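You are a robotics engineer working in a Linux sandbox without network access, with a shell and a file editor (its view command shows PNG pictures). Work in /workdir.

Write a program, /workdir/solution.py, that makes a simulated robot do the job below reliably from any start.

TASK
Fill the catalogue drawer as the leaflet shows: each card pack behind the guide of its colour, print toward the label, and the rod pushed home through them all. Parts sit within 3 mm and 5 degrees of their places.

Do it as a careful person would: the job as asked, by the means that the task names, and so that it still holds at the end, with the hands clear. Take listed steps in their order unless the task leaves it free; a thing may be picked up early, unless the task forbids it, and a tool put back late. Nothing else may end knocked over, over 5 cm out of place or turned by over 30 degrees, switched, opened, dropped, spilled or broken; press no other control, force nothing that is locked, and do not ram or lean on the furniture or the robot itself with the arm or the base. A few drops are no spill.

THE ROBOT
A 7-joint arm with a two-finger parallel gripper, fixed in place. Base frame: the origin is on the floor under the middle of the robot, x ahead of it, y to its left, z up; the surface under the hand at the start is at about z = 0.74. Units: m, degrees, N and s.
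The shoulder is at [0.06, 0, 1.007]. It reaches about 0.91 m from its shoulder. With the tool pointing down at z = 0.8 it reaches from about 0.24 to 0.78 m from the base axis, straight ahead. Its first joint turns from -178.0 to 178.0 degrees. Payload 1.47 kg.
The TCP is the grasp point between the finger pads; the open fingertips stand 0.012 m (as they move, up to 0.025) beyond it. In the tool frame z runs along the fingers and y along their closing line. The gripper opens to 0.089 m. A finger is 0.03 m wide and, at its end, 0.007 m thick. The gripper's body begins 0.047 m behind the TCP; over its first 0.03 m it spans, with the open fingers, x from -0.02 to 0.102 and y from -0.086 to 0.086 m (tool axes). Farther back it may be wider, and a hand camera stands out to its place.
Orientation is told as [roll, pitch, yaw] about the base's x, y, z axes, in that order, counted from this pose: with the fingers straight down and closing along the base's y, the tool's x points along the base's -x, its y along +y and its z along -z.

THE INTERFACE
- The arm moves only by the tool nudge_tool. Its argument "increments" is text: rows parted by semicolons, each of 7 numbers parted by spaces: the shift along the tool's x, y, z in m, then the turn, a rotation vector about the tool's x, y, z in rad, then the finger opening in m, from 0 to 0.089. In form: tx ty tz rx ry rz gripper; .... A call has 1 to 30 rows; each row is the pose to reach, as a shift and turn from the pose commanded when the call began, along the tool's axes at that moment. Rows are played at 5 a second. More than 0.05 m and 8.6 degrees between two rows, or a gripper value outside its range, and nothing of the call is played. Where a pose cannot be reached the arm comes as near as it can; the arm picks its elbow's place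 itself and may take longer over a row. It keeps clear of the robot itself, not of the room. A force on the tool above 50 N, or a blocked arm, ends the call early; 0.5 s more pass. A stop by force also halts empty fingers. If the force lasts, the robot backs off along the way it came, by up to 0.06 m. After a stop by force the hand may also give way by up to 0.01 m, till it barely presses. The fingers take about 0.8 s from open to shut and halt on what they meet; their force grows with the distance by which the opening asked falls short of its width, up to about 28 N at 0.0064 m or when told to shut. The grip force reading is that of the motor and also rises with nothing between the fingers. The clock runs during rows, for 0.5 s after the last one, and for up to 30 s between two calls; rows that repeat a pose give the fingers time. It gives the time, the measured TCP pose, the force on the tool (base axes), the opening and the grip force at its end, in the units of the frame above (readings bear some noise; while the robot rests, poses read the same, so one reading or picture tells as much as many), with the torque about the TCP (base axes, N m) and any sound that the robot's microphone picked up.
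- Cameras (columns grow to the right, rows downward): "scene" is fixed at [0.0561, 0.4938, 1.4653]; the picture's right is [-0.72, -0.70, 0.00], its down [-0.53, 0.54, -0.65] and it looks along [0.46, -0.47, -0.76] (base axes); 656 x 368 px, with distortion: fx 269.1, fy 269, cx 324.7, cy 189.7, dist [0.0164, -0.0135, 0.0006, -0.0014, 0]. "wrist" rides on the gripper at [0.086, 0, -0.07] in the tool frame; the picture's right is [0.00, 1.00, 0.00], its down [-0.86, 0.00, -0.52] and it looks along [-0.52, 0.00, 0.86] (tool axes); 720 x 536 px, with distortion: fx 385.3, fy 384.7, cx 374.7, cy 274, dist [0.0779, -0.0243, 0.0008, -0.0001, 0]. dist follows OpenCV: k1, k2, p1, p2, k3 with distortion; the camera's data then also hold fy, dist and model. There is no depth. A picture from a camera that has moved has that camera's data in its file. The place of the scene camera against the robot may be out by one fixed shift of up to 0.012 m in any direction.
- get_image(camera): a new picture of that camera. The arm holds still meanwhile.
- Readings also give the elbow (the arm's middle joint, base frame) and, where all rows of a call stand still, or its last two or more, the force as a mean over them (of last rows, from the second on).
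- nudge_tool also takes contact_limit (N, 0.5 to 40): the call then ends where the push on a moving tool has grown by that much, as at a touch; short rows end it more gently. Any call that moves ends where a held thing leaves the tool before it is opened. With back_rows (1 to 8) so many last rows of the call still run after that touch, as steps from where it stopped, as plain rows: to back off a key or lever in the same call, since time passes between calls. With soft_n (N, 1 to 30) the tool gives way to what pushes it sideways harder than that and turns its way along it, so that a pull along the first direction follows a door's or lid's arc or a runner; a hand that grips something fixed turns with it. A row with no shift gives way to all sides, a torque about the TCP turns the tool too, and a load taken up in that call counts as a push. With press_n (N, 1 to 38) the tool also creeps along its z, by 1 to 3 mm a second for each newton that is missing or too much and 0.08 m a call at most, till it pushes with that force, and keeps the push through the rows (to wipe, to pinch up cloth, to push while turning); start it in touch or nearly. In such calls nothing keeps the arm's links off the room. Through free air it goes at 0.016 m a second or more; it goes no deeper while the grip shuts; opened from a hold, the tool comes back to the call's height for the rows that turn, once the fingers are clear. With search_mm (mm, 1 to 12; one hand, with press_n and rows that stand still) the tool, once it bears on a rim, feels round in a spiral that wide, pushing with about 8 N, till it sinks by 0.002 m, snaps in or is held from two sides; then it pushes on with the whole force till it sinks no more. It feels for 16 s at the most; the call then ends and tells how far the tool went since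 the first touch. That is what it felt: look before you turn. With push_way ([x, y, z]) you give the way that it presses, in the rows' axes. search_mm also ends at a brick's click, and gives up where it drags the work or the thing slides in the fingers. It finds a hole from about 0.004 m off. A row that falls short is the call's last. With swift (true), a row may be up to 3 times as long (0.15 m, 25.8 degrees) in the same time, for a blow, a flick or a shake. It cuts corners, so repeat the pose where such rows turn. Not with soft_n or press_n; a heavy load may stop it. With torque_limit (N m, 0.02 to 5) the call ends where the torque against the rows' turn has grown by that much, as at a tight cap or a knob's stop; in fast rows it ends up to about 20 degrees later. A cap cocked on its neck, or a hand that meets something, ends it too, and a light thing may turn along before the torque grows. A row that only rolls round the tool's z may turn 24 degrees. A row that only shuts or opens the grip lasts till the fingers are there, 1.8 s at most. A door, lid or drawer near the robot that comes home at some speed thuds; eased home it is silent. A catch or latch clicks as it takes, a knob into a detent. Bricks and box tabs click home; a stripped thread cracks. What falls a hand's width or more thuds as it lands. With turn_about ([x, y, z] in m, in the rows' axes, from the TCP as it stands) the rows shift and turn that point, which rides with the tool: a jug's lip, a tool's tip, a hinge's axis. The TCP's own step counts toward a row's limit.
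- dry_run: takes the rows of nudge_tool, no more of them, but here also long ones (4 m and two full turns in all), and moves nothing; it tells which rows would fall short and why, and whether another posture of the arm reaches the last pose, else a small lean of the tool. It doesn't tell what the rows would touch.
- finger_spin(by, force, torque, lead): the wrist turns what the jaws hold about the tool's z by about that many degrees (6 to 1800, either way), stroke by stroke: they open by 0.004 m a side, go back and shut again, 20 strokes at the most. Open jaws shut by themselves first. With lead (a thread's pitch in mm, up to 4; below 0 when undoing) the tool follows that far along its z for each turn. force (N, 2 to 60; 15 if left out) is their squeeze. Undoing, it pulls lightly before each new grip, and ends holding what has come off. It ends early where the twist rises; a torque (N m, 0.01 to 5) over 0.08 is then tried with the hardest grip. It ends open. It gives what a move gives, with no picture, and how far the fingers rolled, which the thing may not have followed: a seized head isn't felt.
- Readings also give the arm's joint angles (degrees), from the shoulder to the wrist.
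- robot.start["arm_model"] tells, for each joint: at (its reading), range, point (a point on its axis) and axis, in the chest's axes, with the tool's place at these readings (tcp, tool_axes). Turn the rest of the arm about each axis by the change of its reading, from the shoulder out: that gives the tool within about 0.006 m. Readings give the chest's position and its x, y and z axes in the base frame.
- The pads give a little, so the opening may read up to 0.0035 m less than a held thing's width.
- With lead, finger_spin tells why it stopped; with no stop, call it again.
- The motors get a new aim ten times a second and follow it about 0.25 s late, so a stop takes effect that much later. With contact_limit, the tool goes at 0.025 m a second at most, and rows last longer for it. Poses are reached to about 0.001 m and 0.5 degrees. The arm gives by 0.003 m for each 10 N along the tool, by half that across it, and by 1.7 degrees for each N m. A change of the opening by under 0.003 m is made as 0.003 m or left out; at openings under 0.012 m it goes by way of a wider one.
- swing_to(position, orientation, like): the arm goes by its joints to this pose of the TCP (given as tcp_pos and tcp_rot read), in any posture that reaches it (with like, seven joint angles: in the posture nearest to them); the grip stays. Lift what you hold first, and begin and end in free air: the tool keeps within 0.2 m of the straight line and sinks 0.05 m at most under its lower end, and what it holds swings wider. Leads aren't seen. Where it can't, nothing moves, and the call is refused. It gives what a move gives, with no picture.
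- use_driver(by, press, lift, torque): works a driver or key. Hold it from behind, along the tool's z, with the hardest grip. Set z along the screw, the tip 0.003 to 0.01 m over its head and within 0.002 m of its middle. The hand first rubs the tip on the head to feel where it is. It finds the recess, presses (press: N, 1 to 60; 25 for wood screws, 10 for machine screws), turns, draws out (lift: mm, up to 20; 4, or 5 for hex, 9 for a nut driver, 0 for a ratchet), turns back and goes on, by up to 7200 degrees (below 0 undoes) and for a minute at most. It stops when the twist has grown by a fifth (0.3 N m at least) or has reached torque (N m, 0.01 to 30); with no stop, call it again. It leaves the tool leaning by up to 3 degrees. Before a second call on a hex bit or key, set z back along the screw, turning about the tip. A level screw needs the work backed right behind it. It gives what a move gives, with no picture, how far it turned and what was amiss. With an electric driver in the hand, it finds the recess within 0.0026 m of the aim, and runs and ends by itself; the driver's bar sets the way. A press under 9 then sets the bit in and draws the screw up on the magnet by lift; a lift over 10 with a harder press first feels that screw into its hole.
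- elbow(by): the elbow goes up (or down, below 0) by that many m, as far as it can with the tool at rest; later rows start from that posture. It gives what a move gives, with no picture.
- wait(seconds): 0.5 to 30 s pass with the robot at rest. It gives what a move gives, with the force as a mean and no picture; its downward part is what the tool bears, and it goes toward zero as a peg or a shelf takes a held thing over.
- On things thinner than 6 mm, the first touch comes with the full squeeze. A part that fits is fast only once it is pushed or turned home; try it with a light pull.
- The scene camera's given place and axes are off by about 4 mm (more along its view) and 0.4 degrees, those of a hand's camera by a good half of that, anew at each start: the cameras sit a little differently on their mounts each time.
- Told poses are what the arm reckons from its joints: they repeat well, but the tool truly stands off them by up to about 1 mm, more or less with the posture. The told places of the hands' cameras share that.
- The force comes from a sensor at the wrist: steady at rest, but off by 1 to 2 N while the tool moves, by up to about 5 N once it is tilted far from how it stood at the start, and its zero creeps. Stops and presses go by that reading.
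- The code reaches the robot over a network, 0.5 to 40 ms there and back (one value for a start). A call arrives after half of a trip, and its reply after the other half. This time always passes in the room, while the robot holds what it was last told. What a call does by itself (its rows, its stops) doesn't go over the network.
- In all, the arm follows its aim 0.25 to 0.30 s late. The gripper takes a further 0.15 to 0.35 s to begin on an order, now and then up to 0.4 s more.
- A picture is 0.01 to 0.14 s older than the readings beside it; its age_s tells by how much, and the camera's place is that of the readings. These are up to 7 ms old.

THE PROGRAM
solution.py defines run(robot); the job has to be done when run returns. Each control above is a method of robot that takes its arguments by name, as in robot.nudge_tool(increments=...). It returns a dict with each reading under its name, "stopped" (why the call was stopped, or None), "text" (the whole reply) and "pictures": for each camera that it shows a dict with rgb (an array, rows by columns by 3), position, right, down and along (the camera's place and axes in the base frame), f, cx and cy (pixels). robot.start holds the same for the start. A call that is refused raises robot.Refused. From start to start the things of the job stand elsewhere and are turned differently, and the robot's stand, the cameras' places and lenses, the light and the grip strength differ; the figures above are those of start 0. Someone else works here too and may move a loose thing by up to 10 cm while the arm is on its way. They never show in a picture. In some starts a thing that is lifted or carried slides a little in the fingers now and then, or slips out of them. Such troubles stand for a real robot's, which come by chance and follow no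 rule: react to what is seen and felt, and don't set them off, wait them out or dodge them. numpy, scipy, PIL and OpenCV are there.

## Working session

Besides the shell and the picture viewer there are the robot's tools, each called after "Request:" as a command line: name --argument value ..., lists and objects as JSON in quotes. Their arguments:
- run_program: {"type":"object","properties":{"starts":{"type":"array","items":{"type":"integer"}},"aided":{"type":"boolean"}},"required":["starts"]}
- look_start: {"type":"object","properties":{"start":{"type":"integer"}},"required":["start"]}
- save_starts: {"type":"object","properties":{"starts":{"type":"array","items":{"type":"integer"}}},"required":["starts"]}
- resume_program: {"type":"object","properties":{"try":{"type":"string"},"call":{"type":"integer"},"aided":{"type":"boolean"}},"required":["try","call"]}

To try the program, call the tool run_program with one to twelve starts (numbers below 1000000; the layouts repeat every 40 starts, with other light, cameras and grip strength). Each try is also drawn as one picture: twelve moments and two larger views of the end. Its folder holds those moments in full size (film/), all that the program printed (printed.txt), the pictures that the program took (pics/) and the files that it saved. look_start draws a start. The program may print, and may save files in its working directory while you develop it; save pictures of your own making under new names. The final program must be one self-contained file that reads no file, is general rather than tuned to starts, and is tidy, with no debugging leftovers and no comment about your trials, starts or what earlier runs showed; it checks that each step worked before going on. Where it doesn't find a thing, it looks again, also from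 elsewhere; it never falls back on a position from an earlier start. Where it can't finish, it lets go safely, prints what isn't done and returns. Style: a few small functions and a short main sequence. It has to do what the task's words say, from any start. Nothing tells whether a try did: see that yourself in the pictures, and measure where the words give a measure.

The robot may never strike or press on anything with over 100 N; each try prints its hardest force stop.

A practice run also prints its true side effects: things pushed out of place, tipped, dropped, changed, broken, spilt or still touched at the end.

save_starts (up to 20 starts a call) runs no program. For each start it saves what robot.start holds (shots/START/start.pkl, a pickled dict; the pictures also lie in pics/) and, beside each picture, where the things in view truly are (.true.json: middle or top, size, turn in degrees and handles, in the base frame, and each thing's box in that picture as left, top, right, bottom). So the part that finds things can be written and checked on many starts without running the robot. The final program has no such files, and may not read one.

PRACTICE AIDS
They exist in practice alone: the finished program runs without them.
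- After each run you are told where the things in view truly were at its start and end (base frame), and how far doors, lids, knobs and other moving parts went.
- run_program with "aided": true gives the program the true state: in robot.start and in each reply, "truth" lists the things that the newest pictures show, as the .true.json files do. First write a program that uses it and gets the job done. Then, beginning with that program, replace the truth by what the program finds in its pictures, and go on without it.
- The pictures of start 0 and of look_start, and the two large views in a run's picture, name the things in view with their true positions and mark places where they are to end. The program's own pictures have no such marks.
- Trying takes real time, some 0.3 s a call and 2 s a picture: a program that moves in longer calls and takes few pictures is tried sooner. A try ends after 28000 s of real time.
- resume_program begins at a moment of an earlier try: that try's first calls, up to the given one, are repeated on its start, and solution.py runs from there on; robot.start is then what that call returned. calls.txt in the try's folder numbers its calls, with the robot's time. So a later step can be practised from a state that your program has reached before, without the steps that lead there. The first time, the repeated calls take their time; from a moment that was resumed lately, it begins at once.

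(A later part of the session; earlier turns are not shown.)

```bash
cd /workdir/src && cat h_lost.py
```

```text
from g_room import *

# ---------------------------------------------------------------- parts that have fallen or slid

# The heights of the table, the drawer's floor and the stands.
LEVELS = np.array([0, 14, 18, 26])
RAYS = lattice(np.arange(-200, 200) / 200, np.arange(-150, 150) / 200, 1)[:, :, 0]


def evidence(view, part, things):
    """For each of the rays: how far it runs free, and whether it meets the part's colour (1), another (-1), or
    one that a known thing explains (0)."""
    rays, frames = RAYS[::2, ::2], [inv(thing.pose) @ view.pose for thing in things]
    depths = [(TABLE - view.pose[2, 3]) / np.minimum(rays @ view.pose[2, :3], -0.01)] + \
        [ranges(thing.solid, frame[:3, 3], rays @ frame[:3, :3].T) for thing, frame in zip(things, frames)]
    depth, owner = (np.kron(nearest(depths, 0), np.ones((2, 2))) for nearest in (np.min, np.argmin))
    cast = np.mean([thing.colour / PACKS[thing.name] for thing in things if thing.name in PACKS], 0)
    pixels, own = view.pixels(RAYS), np.log(np.add(IN_THE_OPEN[part.name], 5))
    shade, free = np.log(view.sample(pixels) / cast + 5), view.sample(pixels, view.free) > 0
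    light, tint = shade.mean(2), own - own.mean()
    error = shade - np.clip(shade @ tint / (tint @ tint), 0.9, 1.6)[..., None] * tint
    match = np.exp(-error.var(2) / 0.03 ** 2 / 2)
    dark = np.full(free.shape, own.mean() - 0.4 - 3 * np.linalg.norm(tint))
    for region in (free & (owner == number) for number in np.unique(owner[free])):
        if np.percentile(match[region], 30) > 0.4:
            dark[region] = np.percentile(light[region], 60) + 0.05
    return depth, free * (match * (1 + np.clip((light - dark) / 0.12, 0, 1)) - 1 - 0.1 * (part.kind == 'pack'))


def sights_of(part, views, things):
    return [(view, evidence(view, part, [thing for thing in things if thing is not part])) for view in views]


def votes(sight, points):
    """What the evidence of one view says about points in the camera's frame."""
    cells = np.clip(200 * points[..., :2] / points[..., 2:] + (200.5, 150.5), 0, (399, 299)).astype(int)
    depth, vote = (image[cells[..., 0], cells[..., 1]] for image in sight)
    return vote * (points[..., 2] < depth + 3)


def mean_votes(sights, points):
    return np.mean([votes(sight, apply(inv(view.pose), points)) for view, sight in sights], 0)


def coverage(size, view, sight, turns, places):
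    """How much of the part's colour a box covers in a view, for many turns and places of its middle."""
    steps = [(np.arange(count) + 0.5) * side / count - side / 2 for side, count in zip(size, size // 12 + 1)]
    axes, middles, total = view.pose[:3, :3].T @ turns.as_matrix(), apply(inv(view.pose), places), 0
    for axis in range(3):
        face, facing = cloud(*(0 if i == axis else steps[i] for i in range(3))), (axes[..., axis] * middles).sum(1)
        centres = middles - axes[..., axis] * np.sign(facing)[:, None] * size[axis] / 2
        total += votes(sight, face @ axes.transpose(0, 2, 1) + centres[:, None]).mean(1) * np.abs(facing) / size[axis]
    return total * size[0] * 300 ** 2 / middles[:, 2] ** 3 * (middles[:, 2] > 120)


def spread_out(points, turns, places):
    return points @ turns.as_matrix().swapaxes(-1, -2) + places[..., None, :]


def sunk(part, things, turns, places):
    """The share of a part that would lie inside the table, the drawer or a pack, for turns and places of its middle."""
    points = spread_out(cloud(0, (-0.46, -0.15, 0.15, 0.46), (-0.46, 0, 0.46)) * part.size, turns, places)
    within = [inside(np.add(thing.boxes[:5], (2.5, -2.5, 2.5, -2.5, -3, -2.5)), apply(inv(thing.pose), points))
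              for thing in things if thing is not part and thing.name in ('drawer', *PACKS)]
    return np.any([points[..., 2] < TABLE - 3, *within], 0).mean(-1)


def resting_poses(part, sights, place):
    """For each way in which a part can rest on the table, the pose of its middle near a place that covers best."""
    options = cloud(range(-60, 61, 5), range(-60, 61, 5), range(0, 180, 10))
    for way, side in zip((pose(pitch=90), pose(roll=90), pose()), part.size):
        turns = Rotation.from_rotvec(options * (0, 0, 1), degrees=True) * turn_of(way)
        places = options * (1, 1, 0) + (*place[:2], TABLE + side / 2)
        best = np.argmax(sum(coverage(part.size, *sight, turns, places) for sight in sights))
        yield placed(places[best], turns[best])


def likely_poses(part, views, things, point):
    """The poses of a part's middle near a point that cover its colour best, found by a swarm of guesses."""
    sights, random = sights_of(part, views, things), np.random.default_rng(0)
    places = (*point[:2], TABLE) + random.uniform((-220, -220, 0), (220, 220, 170), (250000, 3))
    weights = np.maximum(mean_votes(sights, places), 0.02) ** 3
    places, turns = random.choice(places, 3000, p=weights / weights.sum()), Rotation.random(3000, random)
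    scores = np.full(3000, -np.inf)
    for spread, count in zip(np.geomspace(25, 0.7, 200), np.geomspace(3000, 30, 200).astype(int)):
        noise = random.normal(size=(len(scores), 6)) * (random.random((len(scores), 6)) < 0.6)
        noise *= spread * np.exp(random.uniform(-1.5, 0.3, (len(scores), 1)))
        trial = turns * Rotation.from_rotvec(1.5 * noise[:, 3:], degrees=True), places + turns.apply(noise[:, :3])
        gained = np.mean([coverage(part.size, *sight, *trial) for sight in sights], 0)
        gained -= 0.3 * sunk(part, things, *trial) + abs(trial[1][:, 2] - TABLE) / 1500 * (part.kind == 'pack')
        keep = np.argsort(-np.maximum(scores, gained))[:count]
        keep += len(scores) * (gained > scores)[keep]
        turns, places = Rotation.concatenate([turns, trial[0]])[keep], np.vstack([places, trial[1]])[keep]
        scores = np.r_[scores, gained][keep]
    resting = resting_poses(part, sights, places[0]) if part.kind == 'pack' else ()
    return [*map(placed, places[::8], turns[::8]), *resting], scores[0]


def marks_agree(part, views, things):
    """How well the views show the part's hole, and its title or tab, where they should be."""
    found = []
    for view, side in itertools.product(views, (1, -1)):
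        points = apply(part.pose, cloud(side * (part.size[0] / 2 + 0.2), (-9, -1.2, 1.2, 9), 10))
        if view.sees(points, things).all():
            left, *middle, right = view.sample(view.project(points))
            found.append(min(np.linalg.norm(middle - (left + right) / 2, axis=1).min() / 0.1, 2) - 1)
        if part.kind == 'pack':
            found += [side * np.sign(contrast - 0.04) for contrast in print_contrast(part, side, [view], things)]
    return np.sum(found) / (len(found) + 1) + (2 * tab_shows(part, 0, views, things) if part.kind == 'guide' else 0)


def fit_loose(part, views, desk, point):
    """Finds a part that may lie any way. Its marks and its last pose tell apart the half turns that look alike."""
    before, middle, body = part.pose, pose(z=part.size[2] / 2), Thing('body', part.boxes[:1], pose())
    guesses, cover = likely_poses(part, views, desk.things, point)

    def best_of(guesses):
        fits = []
        for guess in guesses:
            body.place = guess @ inv(middle)
            quality = fit(body, views, desk.without(part) + [body], (6, 6, 6, 5, 5, 5), (10, 6, 4, 3, 2))
            place = body.place @ middle
            fits.append((quality * 0.1 ** sunk(part, desk.things, turn_of(place), place[:3, 3]), place))
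        return max(fits, key=lambda result: result[0])

    def agreement(place):
        part.move_to(place)
        return marks_agree(part, views, desk.things) + np.trace(before[:3, :3].T @ place[:3, :3]) / 4

    _, best = best_of(guesses + [before @ middle])
    quality, best = best_of(best @ pose(*step) for step in np.vstack([np.zeros(6), 8 * np.eye(6), -8 * np.eye(6)]))
    quality, in_place = quality * (cover > 0.02), best_of([desk.drawer.pose @ place_of(part.name) @ middle])
    if in_place[0] > max(quality + 0.2, 0.78):
        quality, best = in_place
    for height in TABLE + LEVELS + part.size[0] / 2:
        if abs(best[2, 0]) > 0.998 and abs(best[2, 3] - height) < 2:
            best = pose(*best[:2, 3], height, 0, 90, yaw_of(best @ pose(yaw=90)) - 90)
    half_turns = pose(), pose(roll=180), pose(pitch=180), pose(yaw=180)
    part.move_to(max((best @ turn @ inv(middle) for turn in half_turns), key=agreement))
    log('LOCATED', part.name, round(quality, 2), round(cover, 2), part.pose[:3, 3], angles_of(part.pose))  # dbg
    return quality


def rod_shows(sights, turns, places):
    """The share of the rod's knob and shaft that the views show, for many turns and places."""
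    points = np.vstack([cloud((2, 10, 18), (-5, 5), (-5, 5)), cloud(range(-260, 0, 16), (-1.2, 1.2), (-1.2, 1.2))])
    return (1 + mean_votes(sights, spread_out(points, turns, places)).mean(1)) / 2


def fit_loose_rod(rod, views, desk, point):
    """Tries pairs of points that have the rod's colour in all views, one for its knob and one on its shaft."""
    sights, level = sights_of(rod, views, desk.things), range(-240, 240, 3)
    places = (*point[:2], TABLE) + cloud(level, level, range(2, 130, 3))
    weights = np.maximum(mean_votes(sights, places), 0.02) ** 4
    knobs, others = np.random.default_rng(0).choice(places, (2, 20000), p=weights / weights.sum())
    x, y, z = (knobs - others).T
    turns = Rotation.from_euler('yz', np.column_stack([np.arctan2(-z, np.hypot(x, y)), np.arctan2(y, x)]))
    places = knobs - turns.apply((10, 0, 0))
    shares = rod_shows(sights, turns, places) * ((places - turns.apply((272, 0, 0)))[:, 2] > TABLE)
    best = (shares > shares.max() - 0.03) & ((turns * turns[shares.argmax()].inv()).magnitude() < 0.1)
    rod.move_to(placed(places[best].mean(0), turns[best].mean()))
    log('LOCATED rod', round(shares.max(), 2), 0, rod.pose[:3, 3], angles_of(rod.pose))  # dbg
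    return shares.max()


def fit_neighbours(desk, part, views):
    """Finds anew the things round a loose part, as they may have been pushed."""
    for thing in (desk.drawer, desk.rest, *desk.stands):
        if thing.meets(part.boxes, part.pose, 60):
            before = thing.pose
            fits = [(0.5, before), (best_fit(thing, views, desk.things) + 0.03, thing.pose),
                    (search_near(thing, views, desk.things, before), thing.pose)]
            thing.move_to(max(fits, key=lambda result: result[0])[1])
            if apart(before, thing.pose) > 2.5: log('AGAIN near', thing.name, (inv(before) @ thing.pose)[:2, 3])  # dbg


def locate(arm, desk, part):
    """Looks for a part from four sides, round where it was last and then round where it seems to be."""
    part.hand_over(None)
    last, point = part.pose, np.r_[part.middle[:2], TABLE + 50]
    fit_part = fit_loose_rod if part is desk.rod else fit_loose
    for turn in (90, 70, 110, 50):
        sides = ((-turn, 30), (0, 30), (0, -20), (turn, 30))
        views = [view for heading, slant in sides
                 for view in arm.look(point, azimuth(pose(*point)) + heading, 340, slant)]
        part.move_to(last)
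        quality = fit_part(part, views, desk, point) if len(views) > 1 else 0
        if quality > 0.4:
            fit_neighbours(desk, part, views)
        snap('located', arm, desk)  # dbg
        if quality > (0.55 if np.linalg.norm((part.middle - point)[:2]) < 80 else 0.85):
            return
        if quality > 0.3:
            point[:2] = part.middle[:2]
    raise Failed(f'the {part.name} has fallen and was not found again')


def face_grips(part):
    """Grips on a part's faces from all sides: each the tool's pose on the part, the width held and how poor it is."""
    thickness, _, top = part.size
    for side, y in itertools.product((90, -90), (0, -25, 25, -48, 48) + (-66, 66) * (part.kind == 'guide')):
        for z, lean in itertools.product((17, top / 2, top - 17, top_at(part, y) - 3), range(-180, 180, 15)):
            yield fingertips(0, y, z, side, lean) @ pose(z=10), thickness, abs(y) / 2 + max(z - 58, 0)


def edge_grips(part):
    """Likewise the grips on a part's long edges, and on the ends of its tab."""
    thickness, _, top = part.size
    spans = [(pose(0, y, top / 2), top, 50 + abs(y) / 2) for y in range(-60, 61, 12)] + \
        [(pose(0, np.mean(tab[2:4]), z, roll=90), 45, z) for tab in part.boxes[1:] for z in (87, 92)]
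    for (middle, width, poor), face, side, lean, sink in itertools.product(
            spans, (90, -90), (90, -90), range(-60, 61, 15), (12, 3, 7.5 - thickness / 2)):
        corner = fingertips(0, 0, -sink, side, lean) @ pose(15 * np.sign(lean), 0, shortening(width))
        yield middle @ pose(pitch=face) @ corner, width, poor + abs(lean) / 5 - 2 * sink


@contextlib.contextmanager
def supposing(part, place):
    """Takes a part to be at a place, for planning."""
    before = part.place
    part.move_to(place)
    yield
    part.place = before


def stances(desk, part):
    """The free ways in which a part can stand or lie at the drawer's front, each with how poor it is."""
    thickness, length, top = part.size
    on_end = [pose(z=length / 2, roll=turn) @ pose(z=-top / 2) for turn in (90, -90)]
    flat = [pose(z=thickness / 2, pitch=turn) @ pose(z=-top / 2) for turn in (90, -90)]
    places = [(ON_FRONT @ pose(yaw=yaw) @ way, min(yaw % 180, -yaw % 180) / 4) for yaw in range(0, 360, 45)
              for way in (flat if part.kind == 'guide' else flat + on_end + [pose()])]
    if part.kind == 'guide':
        places += [(base @ pose(yaw=yaw) @ way, 40 * rank)
                   for rank, base in enumerate(AGAINST_FRONT) for yaw in (0, 180) for way in on_end]
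        places += [(base @ pose(yaw=yaw), 0) for base in ASKEW for yaw in (0, 180)]
    return [(place, poor) for place, poor in places if not any(
        other.meets(part.boxes, desk.drawer.pose @ place, 0.5) for other in desk.drawer.load(desk.things))]


def good_stances(arm, desk, part):
    """The stances from which a part can be put in."""
    def serves(stance):
        with supposing(part, desk.drawer.pose @ stance[0]):
            return plan_grip(arm, desk, part)

    return list(filter(serves, stances(desk, part)))


def transfers(arm, desk, part, ways):
    """The ways to bring a part to one of the stances, best first: each a grip, its width and the stance."""
    def effort(option):
        (grip, _, poor_grip), (place, poor_stance) = option
        return poor_grip + poor_stance + sum(60 * tool[2, 2] + max(abs(heading_of(tool) - azimuth(tool)) - 90, 0) / 4
                                             for tool in (part.pose @ grip, desk.drawer.pose @ place @ grip))

    grips = [grip for grip in (*face_grips(part), *edge_grips(part)) if can_take(arm, desk, part, *grip[:2])]
    served = set()
    for (grip, width, _), (place, _) in ranked(itertools.product(grips, ways), effort, part.fumbles):
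        with supposing(part, desk.drawer.pose @ place):
            works = id(place) not in served and can_take(arm, desk, part, grip, width) and \
                arm.reaches(raised(part.pose @ grip, SWING))
        if works:
            served.add(id(place))
            yield grip, width, place


def plan_turn(arm, desk, part, good):
    """The transfer of a part that lies awkwardly to a good stance, or else to one that leads to such; or None."""
    def leads_on(transfer):
        with supposing(part, desk.drawer.pose @ transfer[2]):
            return any(transfers(arm, desk, part, good))

    detours = filter(leads_on, transfers(arm, desk, part, stances(desk, part)))
    return next(itertools.chain(transfers(arm, desk, part, good), detours), None)


def turn_up(arm, desk, part):
    """Takes a part that can't be put in as it lies, and stands it at the drawer's front. False if there is no way."""
    for view in arm.look(apply(desk.drawer.pose, (60, 0, 60))):
        stands_still(arm, desk, desk.drawer, view)
    plan = plan_turn(arm, desk, part, good_stances(arm, desk, part))
    if plan:
        grip, width, place = plan
        log('REGRASP', width, angles_of(part.pose @ grip), angles_of(place))  # dbg
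        if fetch(arm, part, grip, width):
            set_down(arm, desk, part, place)
    return plan is not None


def slides(arm, desk, part, sure):
    """The free, level shifts after which a part can be taken; then, unless they have to be sure, all others."""
    def meetings(shift, margin):
        return sum(thing.meets(part.boxes, pose(*step[:2], 14) @ lies, margin)
                   for thing in close for step in np.linspace(shift / 12, shift, 12)) / 3

    def helps(shift):
        with supposing(part, pose(*shift) @ lies):
            return plan_turn(arm, desk, part, good)

    lies, good = part.pose, good_stances(arm, desk, part)
    close = [thing for thing in desk.without(part) if thing.meets(part.boxes, lies, 160)]
    shifts = (apply(pose(yaw=yaw_of(lies @ pose(yaw=90)) + turn), (distance, 0, 0))
              for distance in (45, 90, 140) for turn in range(0, 360, 30))
    limit = min(desk.depth_on_table(part.middle), 10)
    shifts = ranked([shift for shift in shifts if desk.depth_on_table(part.middle + shift) > limit],
                    lambda shift: 10 * meetings(shift, -2) + meetings(shift, 15), part.nudges)
    yield from (shift for shift in shifts if not meetings(shift, -2) and helps(0.85 * shift) and helps(shift))
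    yield from () if sure else shifts


def strokes(part, shift, on_face):
    """Where the shut fingers can begin to shift a part: over its face, or close behind it."""
    def behind(tool):
        return part.meets(fingers(0), pose(*12 * way[:2], -6) @ tool, 0) and \
            not any(part.meets(fingers(0), pose(z=z) @ tool, 2) for z in (-6, 30))

    way = shift / np.linalg.norm(shift)
    points = [(0, 0, 8)] if on_face else [(0, 0, z) - back * way for z in (-4, 5, 14) for back in range(24, 100, 5)]
    for (lean, spin), point, turn in itertools.product(((0, 0), (12, 0), (12, 90), (-12, 90)), points,
                                                       sorted(range(-135, 136, 15), key=abs)):
        tool = fingertips(*part.middle + point, azimuth(part.pose) + turn + spin, lean) @ pose(yaw=spin)
        if on_face or behind(tool):
            yield tool


def nudge(arm, desk, part, shifts):
    """Pushes a part by one of the shifts; False if there is no way. A flat card is drawn by its face instead, unless
    it lies on the drawer's floor, which holds it faster than the fingertips do."""
    flat = part.kind == 'guide' and abs(part.pose[2, 0]) > 0.97
    on_face = flat and not inside(CONTENTS, apply(inv(desk.drawer.pose), part.middle + (0, 0, 5)))
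    how = {'press_n': 5, 'contact_limit': 12} if on_face else {'contact_limit': 3}
    for shift, tool in ((shift, tool) for shift in shifts for tool in strokes(part, shift, on_face)):
        path = [pose(*share * shift) @ tool for share in np.linspace(0, 1, 5)]
        if all(clear(place, 0, desk.without(part)) for place in path) and \
                arm.reaches(*(raised(place, z) for place in path[::4] for z in (160, 0))):
            log('NUDGE', part.name, apply(tool, (0, 0, 25)) - part.middle, shift, angles_of(tool))  # dbg
            arm.opening, part.nudges = 0, part.nudges + 1
            arm.travel(raised(pose(z=20) @ tool, 100))
            arm.move(pose(z=-20 * flat) @ tool, step=3, contact_limit=2)
            arm.move(pose(*shift) @ arm.aim, step=2, **how)
            log('   nudged', (arm.pose - path[-1])[:3, 3], arm.state['force'])  # dbg
            arm.aim = arm.pose
            arm.move(pose(*-2 * shift[:2] / np.linalg.norm(shift), 4) @ arm.aim, raised(arm.aim, 140), step=8)
            return True
    return False


def see_rod(arm, desk):
    """Looks at the drawer's front, and then at the rod. Tells whether it lies on its rest."""
    rod, drawer = desk.rod, desk.drawer
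    for _ in range(3):
        for view in arm.look(apply(drawer.pose, (90, 0, 60)), heading_of(drawer.pose @ rod_grip(0, 0)), 260, slant=20):
            stands_still(arm, desk, drawer, view)
        snap('front', arm, desk)  # dbg
        for view in arm.look(apply(rod.pose, (-100, 0, 0)), heading_of(rod.pose @ rod_grip(0, 0)), distance=260):
            if stands_still(arm, desk, desk.rest, view):
                place, shifts = desk.rest.pose @ ON_REST, cloud(range(-14, 40), 0, 0)
                shares = rod_shows(sights_of(rod, [view], desk.things), turn_of(place), apply(place, shifts))
                rod.place, quality = ON_REST @ pose(*shifts[shares.argmax()]), shares.max()
                fit(rod, [view], desk.things, (0, 1, 0, 0, 0, 0.5))
                log('rod seen', round(quality, 2), rod.place[:3, 3], 't', arm.state['time_s'])  # dbg
                snap('rod', arm, desk)  # dbg
                return quality > 0.6
    return False


def recover_rod(arm, desk):
    """One attempt to bring the rod from where it has fallen back to its rest."""
    def effort(option):
        x, depth, roll, heading, lean, opening = option
        return abs(x + 90) / 3 - 3 * depth + abs(roll) + abs(lean) + heading / 10 - 3 * opening

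    rod = desk.rod
    locate(arm, desk, rod)
    options = itertools.product(range(-30, -200, -20), (10, 6, 4, 2), ROLLS, (0, 180), (0, 15, -15), (20, 11))
    for x, depth, roll, heading, lean, opening in ranked(options, effort, rod.fumbles):
        grip = pose(roll=roll) @ fingertips(x, 0, -depth, heading, lean)
        if all(clear(tool, opening, desk.without(rod)) and arm.reaches(tool, raised(tool, 160))
               for tool in (rod.pose @ grip, backed(rod.pose @ grip, 35), desk.rest.pose @ ON_REST @ grip)):
            log('ROD grip', x, depth, roll, heading, lean, opening)  # dbg
            if take_rod(arm, rod, grip, opening):
                put_back(arm, desk)
            return
    raise Failed('the rod cannot be taken as it lies')
```

```bash
cd /workdir/src && cat c_arm.py; cat ../tmp/res.py ../tmp/x24.py ../tmp/x20.py; cat ../tmp/lay.py
```

```text
from b_find import *


# ---------------------------------------------------------------- the arm

class Failed(Exception):
    """A step that didn't work."""


class Dropped(Failed):
    """What the fingers held has left them."""


def fingertips(x, y, z, heading, lean):
    """The tool's pose with the fingertips at a point, the camera toward the heading, and the fingers leaning that way."""
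    return pose(x, y, z, 0, 180 + lean, 180 + heading) @ pose(z=-25)


def heading_of(tool):
    """The tool's heading, counted so that the last joint stays within its range."""
    return azimuth(tool) + wrap(np.degrees(np.arctan2(tool[0, 1], -tool[1, 1])) - azimuth(tool))


def between(start, end, step):
    """Poses along the straight way from one pose of the tool to another."""
    first, last = heading_of(start), heading_of(end)
    rest = [turn_of(pose(yaw=-h) @ p) for h, p in ((first, start), (last, end))]
    turn, shift = (rest[1] * rest[0].inv()).as_rotvec(), (end - start)[:3, 3]
    count = int(max(np.linalg.norm(shift) / step, (abs(last - first) + np.degrees(np.linalg.norm(turn))) / 8)) + 1
    path = []
    for share in np.arange(1, count + 1) / count:
        path.append(pose(*start[:3, 3] + share * shift, yaw=first + share * (last - first)))
        path[-1][:3, :3] = path[-1][:3, :3] @ (Rotation.from_rotvec(share * turn) * rest[0]).as_matrix()
    return path


def raised(tool, height):
    """The same pose, lifted until the fingertips are at least that high over the table."""
    return pose(z=max(TABLE + height - apply(tool, (0, 0, 25))[2], 0)) @ tool


def backed(tool, distance):
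    """The same pose, drawn back upward in the plane between the fingers."""
    up = (0, 0, 1) - tool[2, 1] * tool[:3, 1]
    return pose(*distance * up / np.linalg.norm(up)) @ tool


def drawn_in(tool):
    """The same pose, shifted to where the wrist is well within the arm's reach."""
    wrist = apply(tool, (0, 0, -250))[:2]
    return pose(*wrist * (450 / np.linalg.norm(wrist) - 1)) @ tool


class Arm:
    def __init__(self, robot):
        self.robot, self.state, self.mount = robot, robot.start, np.zeros(6)
        self.aim, self.opening, self.held = self.pose, 89.0, 0.0
        self.model = {key: np.array(value, float) for key, value in robot.start['arm_model'].items()}

    @property
    def pose(self):
        return pose(*1000 * np.array(self.state['tcp_pos']), *self.state['tcp_rot']) @ pose(pitch=180)

    @property
    def width(self):
        return 1000 * self.state['width']

    def forward(self, angles):
        """The tool's place and axes at these joint angles, and a point and the axis of each joint."""
        turns = Rotation.from_rotvec(self.model['axis'] * (angles - self.model['at'])[:, None], degrees=True)
        turn, shift, points, axes = np.eye(3), np.array(self.state['chest position']), [], []
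        for joint, point, axis in zip(turns.as_matrix(), self.model['point'], self.model['axis']):
            points.append(turn @ point + shift)
            axes.append(turn @ axis)
            turn, shift = turn @ joint, shift + turn @ (point - joint @ point)
        return turn @ self.model['tcp'] + shift, turn @ self.model['tool_axes'].T, np.array(points), np.array(axes)

    def posture(self, tool):
        """Joint angles for a pose of the tool, with the elbow up and a little reach to spare; None if there are none."""
        goal = apply(pose(yaw=azimuth(tool)), (8, 0, 0)) + tool[:3, 3]
        angles = np.array([azimuth(tool), 10, 0, 110, 0, 70, azimuth(tool) - heading_of(tool)])
        for _ in range(30):
            place, turn, points, axes = self.forward(angles)
            error = np.r_[goal / 1000 - place, 0.3 * Rotation.from_matrix(tool[:3, :3] @ turn.T).as_rotvec()]
            if np.linalg.norm(error) < 0.001:
                return angles
            jacobian = np.vstack([np.cross(axes, place - points).T, 0.3 * axes.T]) * (1, 1, 0, 1, 1, 1, 1)
            change = np.degrees(jacobian.T @ np.linalg.solve(jacobian @ jacobian.T + 1e-4 * np.eye(6), error))
            angles = np.clip(angles + change * min(1, 25 / np.abs(change).max()), *(self.model['range'] + (7, -7)).T)
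        return None

    def reaches(self, *tools):
        return all(self.posture(tool) is not None for tool in tools)

    def play(self, path, **options):
        """Follows a list of poses. Returns False if the arm was stopped or fell short."""
        for first in range(0, len(path), 30):
            steps = [inv(self.aim) @ tool for tool in path[first:first + 30]]
            rows = [(*step[:3, 3] / 1000, *turn_of(step).as_rotvec(), self.opening / 1000) for step in steps]
            self.state = self.robot.nudge_tool(
                increments=';'.join(' '.join(f'{value:.6f}' for value in row) for row in rows), **options)
            self.aim = self.aim @ steps[-1]
            if self.held and self.width < (self.held + self.opening) / 2:
                log('DROPPED', str(self.state['stopped'])[:18], self.pose[:3, 3], self.state['time_s'], self.state['text'].splitlines()[-2][:14])  # dbg
                self.aim, self.held = self.pose, 0.0
                raise Dropped('a part slipped out of the fingers')
            if self.state['stopped'] or apart(self.aim, self.pose) > 8:
                log('  stop', str(self.state['stopped'])[11:34], (self.aim - self.pose)[:3, 3], self.state['force'])  # dbg
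                self.aim = self.pose
                return False
        return True

    def move(self, *goals, step=40, **options):
        legs = zip((self.aim,) + goals, goals)
        return self.play([tool for start, end in legs for tool in between(start, end, step)], **options)

    def lifted(self, tool, height):
        """The same pose lifted to a height, or nearly so at the end of the arm's reach."""
        options = [raised(tool, z) for z in range(height, min(height, CARRY) - 25, -12)]
        return next(filter(self.reaches, options), options[0])

    def travel(self, goal, height=CARRY):
        """Goes to a pose in free air by way of a safe height, and brings the elbow up again if it has strayed."""
        above = self.lifted(goal, height)
        arrived = self.move(self.lifted(self.aim, height), above) or \
            self.move(drawn_in(raised(self.aim, height)), drawn_in(above), above)
        like = self.posture(above)
        if like is not None and (not arrived or abs(self.state['joint angles'][2]) > 20):
            log('  swing', arrived, self.state['joint angles'], like)  # dbg
            with contextlib.suppress(self.robot.Refused):
                self.state = self.robot.swing_to(position=(above[:3, 3] / 1000).tolist(), like=like.tolist(),
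                                                 orientation=angles_of(above @ pose(pitch=180)).tolist())
                self.aim = above
        if not self.move(goal):
            raise Failed('the arm could not get there')
        drift = (self.pose - self.aim)[:3, 3]
        if np.linalg.norm(drift) > 1.2:
            self.aim = pose(*0.7 * drift) @ self.aim

    def grip(self, opening):
        self.opening, self.held = opening, 0.0
        self.play([self.aim] * 3)
        self.held = self.width if self.width > opening + 1 else 0.0

    def take(self, thing, grip, width):
        """Shuts the fingers at a grip on a thing, lightly if on its edges. Tells whether they hold its width."""
        self.grip(width - 3 if width > 40 else 0)
        log('   gripped', round(self.width, 1), self.state['gripper_force'], self.state['force'])  # dbg
        if not self.held or abs(self.width - width) > 1.5 + width / 30:
            return False
        error = inv(self.pose) @ thing.pose @ grip
        thing.carrier, thing.place = self, pose(error[0, 3], 0, error[2, 3], pitch=angles_of(error)[1]) @ inv(grip)
        return True

    def picture(self):
        self.count = getattr(self, 'count', 0) + 1  # dbg
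        return View(self.robot.get_image(camera='wrist')['pictures']['wrist'], self.mount, self.width)

    def look(self, point, heading=None, distance=330, slant=0):
        """Takes a picture of a point from above, or at a slant from the side of the heading."""
        heading = azimuth(pose(*point)) if heading is None else heading
        for lean in sorted((28, 20, 10, 0, 40, 50), key=lambda lean: abs(24 - slant - lean)):
            camera = pose(*point, 0, 180 + lean, 180 + heading) @ pose(0, 0, 0, *CAMERA[3:]) @ pose(z=-distance)
            if self.reaches(camera @ inv(pose(*CAMERA))):
                self.opening = self.opening if self.held else 89.0
                self.travel(camera @ inv(pose(*CAMERA)), SWING)
                return [self.picture()]
        return []
def resume(robot, run_, i, start=0):
    import pickle
    if 'arm_model' not in robot.start:
        robot.start['arm_model'] = pickle.load(open(f'/workdir/shots/{start}/start.pkl', 'rb'))['arm_model']
    arm = Arm(robot)
    tag, count, mount, tool, aim, width, L = pickle.load(open(f'/workdir/runs/{run_}/snaps.pkl', 'rb'))[i]
    desk = Desk(); desk.things.append(desk.leaflet)
    for t, (n, b, p, c, f) in zip(desk.things, L): t.name, t.boxes, t.faint, t.carrier, t.place = n, b, f, None, p
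    for t, (n, b, p, c, f) in zip(desk.things, L):
        if c is not None: t.carrier = desk.things[c] if isinstance(c, int) else Thing('hand', [], tool); t.move_to(p)
    import os
    col = pickle.load(open(f'/workdir/runs/{run_}/colours.pkl', 'rb')) if os.path.exists(f'/workdir/runs/{run_}/colours.pkl') else {k: np.array(v) * 0.009 for k, v in PACKS.items()}
    for t in desk.things: t.colour = col.get(t.name)
    arm.mount[:] = mount; arm.count = 0
    print('resumed', tag, np.abs(tool - arm.pose)[:3, 3])
    if width < 60: arm.opening = 0
    return arm, desk
def run(robot):
    run_, i, name, _ = min(CASES, key=lambda c: np.linalg.norm(1000 * np.array(robot.start['tcp_pos']) - c[3]))
    arm, desk = resume(robot, run_, i, int(run_[9:]) % 40)
    print(name, fill_in(arm, desk, desk.part(name)))
    let_go(arm)
def truth_offsets(robot, tag):
    things = robot.get_image(camera='scene')['truth']
    things = things['things'] if isinstance(things, dict) and 'things' in things else things
    import pickle; pickle.dump(things, open(f'truth_{tag}.pkl', 'wb'))
plain_run, plain_rod = run, thread_rod
def thread_rod(arm, desk):
    arm.travel(raised(desk.rod.pose @ rod_grip(0, 0), 300)); truth_offsets(arm.robot, 'filled'); plain_rod(arm, desk)
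def run(robot):
    plain_run(robot); truth_offsets(robot, 'end')
import sys; sys.path.insert(0,'/workdir/tmp')
from dbg import *
import a_core,b_find,c_arm,d_job,e_parts,f_rod,g_room
from g_room import *
RL=pickle.load(open('/workdir/tmp/RL.pkl','rb'))
class R: pass
def mk(s,k=None):
    r=R(); r.start=pickle.load(open(f'/workdir/shots/{s}/start.pkl','rb')); arm=Arm(r); desk=Desk(); desk.things.append(desk.leaflet)
    T=truth(s); N=dict(zip(NAMES,T)); desk.drawer.move_to(tpose(N['drawer']))
    groups=[['guide '+c for c in TABS],['pack '+c for c in ('yellow','orange','white','green')],['follower']+['pack '+c for c in ('blue','red','purple')]]
    for st,g in zip(desk.stands,groups):
        st.move_to(pose(*np.mean([N[n]['centre'][:2] for n in g],0)*1e3,TABLE,yaw=N[g[0]]['yaw']))
        for p,n in zip(st.load(desk.things),g):
            p.name=' '.join(n.split()[::-1]); p.move_to(tpose(N[n],TABLE+6))
            if 'guide' in n: m=TABS[n.split()[1]]; p.boxes=GUIDE+[(-1,1,m-22.5,m+22.5,75,94)]
            if n=='follower': p.boxes=FOLLOWER
    if s in RL and k is None: rest,L=RL[s]
    else:
        rng=np.random.default_rng(s+100*(k or 0))
        for _ in range(200):
            a,b=rng.choice([x for x in RL if x!=37],2); off=lambda q: pose(*(desk.drawer.pose-tpose(truth(q)[0]))[:3,3])
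            rest,L=off(a)@RL[a][0],off(b)@RL[b][1]; desk.rest.move_to(rest); desk.leaflet.move_to(L)
            if not any(t.meets([(-272,20,-20,20,9,11)],rest,15) or t.meets([(-210,210,0,60,9,11)],L,15) for t in [desk.drawer]+desk.stands): break
    desk.rest.move_to(rest); desk.leaflet.move_to(L)
    return arm,desk
if __name__=='__main__':
    import time
    out=[]
    def fake(arm,desk,thing,goal):
        ok=[(held.name) for held,opening,grip in handles(desk,thing) if clear(thing.pose @ grip, opening, desk.things, held) and arm.reaches(*(raised(place @ grip, z) for z in (0, 130) for place in (thing.pose, goal)))]
        e=inv(thing.pose)@goal; out.append((thing.name[:6],*np.round(e[:2,3]).astype(int).tolist(),round(yaw_of(e)),len(ok))); thing.move_to(goal)
    g_room.drag=fake
    for s in map(int,sys.argv[1:]) if sys.argv[1:] else range(40):
        arm,desk=mk(s); t=time.time(); out.clear()
        try: make_room(arm,desk); pr=plan_rod(arm,desk)
        except Failed as f: pr=str(f)
        t=time.time()-t; bad=[]; lifts=[0]; leans=set()
        for n in ['follower']+[f'{c} {k}' for c in TABS for k in ('guide','pack')]:
            p=desk.part(n); g=plan_grip(arm,desk,p)
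            if g is None: bad.append(n)
            else:
                leans.add(round(np.degrees(np.arccos(-g[0][2,2]))))
                if 'pack' in n: lifts.append(g[1])
            p.carrier,p.place=desk.drawer,place_of(n)
        print(s,*out,pr,round(t,1),bad or '','lean',max(leans),'lift',max(lifts),flush=True)
```

```bash
cd /workdir && tmp/lg.sh 063 2500; cat tmp/lg.sh; cat tmp/tol.py; grep -n "mass\|weight" -i runs/055_start266/*.txt | head -3; grep -h "gripped\|down" runs/055_start267/log.txt | head -12
```

```text
|LOC 0.99 0.47 [646 -39 755] [-167 90 0]|NUDGE orange guide [50 -46 5] [-33 30 0] [168 0 -3.5]| stop [-0.5 -0 -11] [0.7, 0.9, 0.6]| nudged [0 0.3 2] [0.4, 0.8, 0.1]
LOC 0.99 0.47 [646 -38 755] [-167 90 0]|NUDGE orange guide [50 -46 5] [-33 30 0] [168 0 -3.4]| stop [-0.1 0.1 -10] [0.7, 1.1, 0.4]| nudged [0.2 0 2.5] [0.6, 0.9, 0.0]
LOC 1.0 0.48 [647 -39 755] [-167 90 0]|WAIT orange guide|
#!/bin/bash
# usage: lg.sh run maxchars
grep -v "^   drawer\|swing\|^   hand" /workdir/runs/$1*/log.txt | sed 's/LOCATED [a-z]*\( guide\| pack\)\?/\nLOC/; s/^[a-z]* [a-z]* grip/G/; s/ t [0-9.]*$//; s/SET DOWN [a-z]* [a-z]*/SET/; s/stop.* limit/stop/; s/REGRASP/RG/' | sed -E 's/([0-9]{2,3})\.[0-9]?\b/\1/g; s/([0-9])\.( |\])/\1\2/g; s/ +/ /g; s/\[ /[/g; s/ \]/]/g; s/stop [^[]*/stop /' | tr '\n' '|' | sed 's/||/\n/g' | head -c $2; echo
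import sys,glob,pickle,re,numpy as np,os
np.set_printoptions(precision=1,suppress=True,linewidth=200,formatter={'float':lambda v:'%4.1f'%v})
cols=['red','green','yellow','blue','orange','purple','white']
def offs(f):
    T=pickle.load(open(f,'rb'))
    g=np.array([t['centre'][:2] for t in T if t['name']=='guide card'])*1000; p=np.array([t['centre'][:2] for t in T if t['name'] in('card pack','follower block')])*1000
    d=np.array([t['centre'][:2] for t in T if 'drawer' in t['name']][0])*1000
    if len(g)!=7 or len(p)!=8: return None
    s=102-32*np.arange(7); u=np.polyfit(s,g,1)[0]; u/=np.linalg.norm(u)
    return (g-d)@u-s,(p-d)@u-np.r_[s-16,-126.5]
A=[];B=[];C=[];G=[]
for d in sorted(sum((glob.glob(f'/workdir/runs/{b}_*') for b in sys.argv[1:]),[])):
    if not os.path.exists(d+'/truth_filled.pkl'): continue
    seen={}
    for l in open(d+'/log.txt'):
        if ' grip [' in l: name=l.split(' grip')[0]
        if 'placed' in l: seen[name]=[float(x) for x in re.findall(r'-?\d+\.?\d*',l)][1]
    a,b=offs(d+'/truth_filled.pkl'),offs(d+'/truth_end.pkl')
    c=np.array([seen[c+' pack'] for c in cols]+[seen['follower']])
    print(d[-3:],'seen',c,'filled',a and a[1],'end',b and b[1],'g',b and round(b[0].mean(),1))
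    if a and b: A.append(a[1]);B.append(b[1]);C.append(c);G.append(b[0])
for n,X in(('seen',C),('filled',A),('end',B),('guides',G)): print(n,np.mean(X,0),np.std(X,0))
   gripped 13.9 28.0 [-0.6, -0.3, 0.3]
   down [-0.  -1.1  0.5] [-0.1 -0.   0.1] [-0.2, -0.2, -1.2]
   gripped 1.9 24.1 [-0.4, 0.3, 0.0]
   down [-0.2 -0.   0.5] [-0.1  0.3  0.1] [0.1, -0.4, -0.5]
   gripped 24.0 27.7 [-0.8, -0.6, 0.2]
   down [ 0.7  0.4 19. ] [ 0.1 -0.1 -0. ] [-0.1, 0.0, -1.6]
   gripped 1.9 24.2 [-0.3, 0.1, -0.1]
   down [-0.1 -0.9  0.4] [-0.3 -0.2 -0.2] [0.1, -0.4, -0.3]
   gripped 24.0 27.9 [-0.8, -0.6, 0.5]
   down [ 0.2 -3.3 33.7] [ 0.4 -0.  -0.1] [-1.4, -0.2, -0.1]
   gripped 24.0 27.8 [-1.2, -0.5, 0.2]
   down [ 0.1  0.1 16.2] [0.2 0.1 0.2] [-0.2, -0.3, -1.0]
```

```bash
cd /workdir && ls runs/063*/ | head -20; grep -n "flat) @ tool" solution.py; tail -30 runs/063*/calls.txt | cut -c1-200; cat runs/063*/log.txt | cut -c1-200
```

```text
calls.txt
colours.pkl
film
film.png
log.txt
pics
printed.txt
snaps.pkl
solution.py
1561:            arm.move(pose(z=-20 * flat) @ tool, step=3, contact_limit=2)
347 777.4 s get_image
348 781.6 s nudge_tool
349 782.3 s nudge_tool
350 782.4 s get_image
351 797.6 s nudge_tool
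352 798.4 s nudge_tool
353 798.4 s get_image
354 831.1 s nudge_tool
355 832.3 s nudge_tool
356 838.7 s nudge_tool
357 843.9 s nudge_tool
358 847.6 s nudge_tool
359 851.4 s nudge_tool
360 852.8 s swing_to
361 853.6 s nudge_tool
362 853.6 s get_image
363 856.8 s nudge_tool
364 857.6 s nudge_tool
365 857.6 s get_image
366 859.8 s nudge_tool
367 860.6 s nudge_tool
368 860.6 s get_image
369 864.8 s nudge_tool
370 865.6 s nudge_tool
371 865.6 s get_image
372 880.5 s nudge_tool
373 881.2 s nudge_tool
374 881.3 s get_image
375 912.4 s nudge_tool
376 913.2 s nudge_tool
  swing True [10.0, 17.6, -26.9, 89.3, 8.4, 75.0, 75.2] [-12.4  17.9   0.   86.8   0.   75.3  80.5]
LOCATED orange guide 0.99 0.47 [646.9 -39.1 755. ] [-167.3   90.     0. ]
   drawer 0.8 [ 0.1 -0.2] 0.1
NUDGE orange guide [ 50.7 -46.8   5. ] [-33.1  30.5   0. ] [168.    0.   -3.5]
  stop row 28: the force on th [ -0.5  -0.  -11. ] [0.7, 0.9, 0.6]
   nudged [0.  0.3 2. ] [0.4, 0.8, 0.1]
LOCATED orange guide 0.99 0.47 [646.9 -38.9 755. ] [-167.4   90.     0. ]
   drawer 0.8 [ 0.  -0.2] 0.1
NUDGE orange guide [ 50.8 -46.7   5. ] [-33.1  30.5   0. ] [168.    0.   -3.4]
  stop row 29: the force on th [ -0.1   0.1 -10.2] [0.7, 1.1, 0.4]
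   nudged [0.2 0.  2.5] [0.6, 0.9, 0.0]
  swing True [12.7, 18.2, -30.3, 89.2, 9.6, 75.2, 74.3] [-12.4  17.8   0.   86.9   0.   75.3  80.5]
LOCATED orange guide 1.0 0.48 [647.1 -39.  755. ] [-167.2   90.     0. ]
   drawer 0.82 [ 0.2 -0.1] 0.1
WAIT orange guide
```

```bash
cd /workdir && cat tmp/dbg.py | head -60; sed -n 1,75p src/a_core.py
```

```text
import sys; sys.path.insert(0,'/workdir/src'); sys.path.insert(0,'/workdir/tmp')
from a_core import *
from data import *
import data
np.set_printoptions(precision=2,suppress=True,linewidth=170)
def draw(v,things,only=None,s=2,mask=True):
    im=cv2.resize(v.lens['rgb'][:,:,::-1],None,fx=s,fy=s,interpolation=cv2.INTER_CUBIC).copy()
    for t in (only or things):
        p,d=outline(t.boxes); P=apply(t.pose,p); ok=v.sees(P,things)
        for x,y in v.project(P[ok]): cv2.circle(im,(int(((x+.5)*s-.5)*16),int(((y+.5)*s-.5)*16)),12,(0,255,0),-1,cv2.LINE_AA,4)
    if mask:
        c,_=cv2.findContours(v.free,cv2.RETR_LIST,cv2.CHAIN_APPROX_SIMPLE); cv2.drawContours(im,[(k*s).astype(np.int32) for k in c],-1,(255,0,255),1)
    return im
def tpose(t,z=TABLE): return pose(t['centre'][0]*1e3,t['centre'][1]*1e3,z,yaw=t['yaw'])
import pickle
def load_desk(run,i,Desk):
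    S=pickle.load(open(f'/workdir/runs/{run}/snaps.pkl','rb')); tag,count,mount,tool,aim,width,L=S[i]
    desk=Desk(); desk.things.append(desk.leaflet)
    for t,(n,b,p,c,f) in zip(desk.things,L): t.name,t.boxes,t.faint,t.carrier,t.place=n,b,f,None,p
    for t,(n,b,p,c,f) in zip(desk.things,L):
        if c is not None: t.carrier=desk.things[c] if isinstance(c,int) else Thing('hand',[],tool); t.move_to(p)
    return desk,tag,count,mount,tool,width
import contextlib
import functools
import itertools

import cv2
import numpy as np
from scipy import fft
from scipy.optimize import linear_sum_assignment
from scipy.spatial.transform import Rotation

# Lengths are in mm and angles in degrees. A box is (x0, x1, y0, y1, z0, z1) in its thing's frame.
TABLE = 740.0
SLOTS = -90 + 32 * np.arange(7)
DRAWER = [(-144.5, -134, -73.5, 73.5, 0, 66), (-134, 108, 67.5, 73.5, 0, 66), (-134, 108, -73.5, -67.5, 0, 66),
          (108, 126, -78, 78, 0, 94), (-134, 108, -67.5, 67.5, 0, 14),
          *((x - 1.3, x + 1.3, y - 0.15, y + 0.15, 18, 54) for x in SLOTS for y in (-63.3, 63.3))]
RIBS_AND_PULL = [(-134, 108, 63.5, 67.5, 14, 64), (-134, 108, -67.5, -63.5, 14, 64), (126, 145, -3, 3, 43, 58)]
CONTENTS = [(-134, 108, -67, 67, 14, 108)]
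PACK = [(-12, 12, -62.5, 62.5, 0, 75)]
FOLLOWER = [(-7, 7, -62.5, 62.5, 0, 78)]
GUIDE = [(-1, 1, -67, 67, 0, 75)]
PACK_STAND = [(-108, 108, -72, 72, 0, 18)]
GUIDE_STAND = [(-126, 126, -75.5, 75.5, 0, 26)]
ROD = [(-272, 0, -2.4, 2.4, -0.3, 0.3), (0, 20, -9, 9, -0.3, 0.3)]
REST = [(-228, -9, -20, 20, 0, 6), (-228, -216, -20, 20, 6, 29), (-21, -9, -20, 20, 6, 29)]
LEAFLET = [(-210, 210, 12 * i, 170, 20 * i, 20 * i + 27) for i in range(13)]

# The leaflet's order, from the back of the drawer to its label, with the place of each guide's tab.
TABS = {'white': -42, 'purple': 42, 'orange': 0, 'blue': -42, 'yellow': 42, 'green': 0, 'red': -42}
# The red, green and blue of each part, up to the light's strength and cast.
PACKS = {'white pack': (95, 94, 92), 'purple pack': (80, 71, 85), 'orange pack': (96, 80, 61),
         'blue pack': (72, 79, 89), 'yellow pack': (95, 90, 64), 'green pack': (74, 84, 71),
         'red pack': (91, 65, 60), 'follower': (66, 51, 45)}
GUIDES = {'white guide': (73, 68, 64), 'purple guide': (52, 43, 57), 'orange guide': (75, 55, 35),
          'blue guide': (39, 45, 59), 'yellow guide': (81, 72, 37), 'green guide': (39, 52, 39),
          'red guide': (64, 39, 37)}
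IN_THE_OPEN = {'white guide': (87, 84, 81), 'purple guide': (60, 48, 66), 'orange guide': (90, 64, 40),
               'blue guide': (46, 56, 71), 'yellow guide': (87, 78, 37), 'green guide': (56, 74, 56),
               'red guide': (82, 47, 44), 'rod': (83, 73, 49), **PACKS}
ON_TABLE = (5, 5, 0, 0, 0, 3)
CARRY, SWING = 185, 245
CAMERA = (86, 0, -70, -31.1, 0, 90)
CROSS = np.cross(np.eye(3)[:, None], np.eye(3))
CELL = 4.0
GRID = np.stack(np.meshgrid(np.arange(-300, 1140, CELL), np.arange(-960, 960, CELL)), -1)


# ---------------------------------------------------------------- geometry

def placed(place, turn):
    matrix = np.eye(4)
    matrix[:3, 3], matrix[:3, :3] = place, turn.as_matrix()
    return matrix


def pose(x=0.0, y=0.0, z=0.0, roll=0.0, pitch=0.0, yaw=0.0):
    return placed((x, y, z), Rotation.from_euler('xyz', [roll, pitch, yaw], degrees=True))


# Where a part can stand for a while, in the drawer's frame. A guide is too wide to stand level between the sides.
ON_FRONT = pose(117, 0, 94)
AGAINST_FRONT = [pose(x, 0, 14, pitch=lean) for x, lean in ((72, 23.5), (88.5, 12), (79, 12))]
ASKEW = [AGAINST_FRONT[1] @ pose(0, 25 * side, 30.5, roll=27 * side) for side in (1, -1)]


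def inv(matrix):
    return np.linalg.inv(matrix)


def apply(matrix, points):
    return np.asarray(points, float) @ matrix[:3, :3].T + matrix[:3, 3]


def yaw_of(matrix):
    return np.degrees(np.arctan2(matrix[1, 0], matrix[0, 0]))
```

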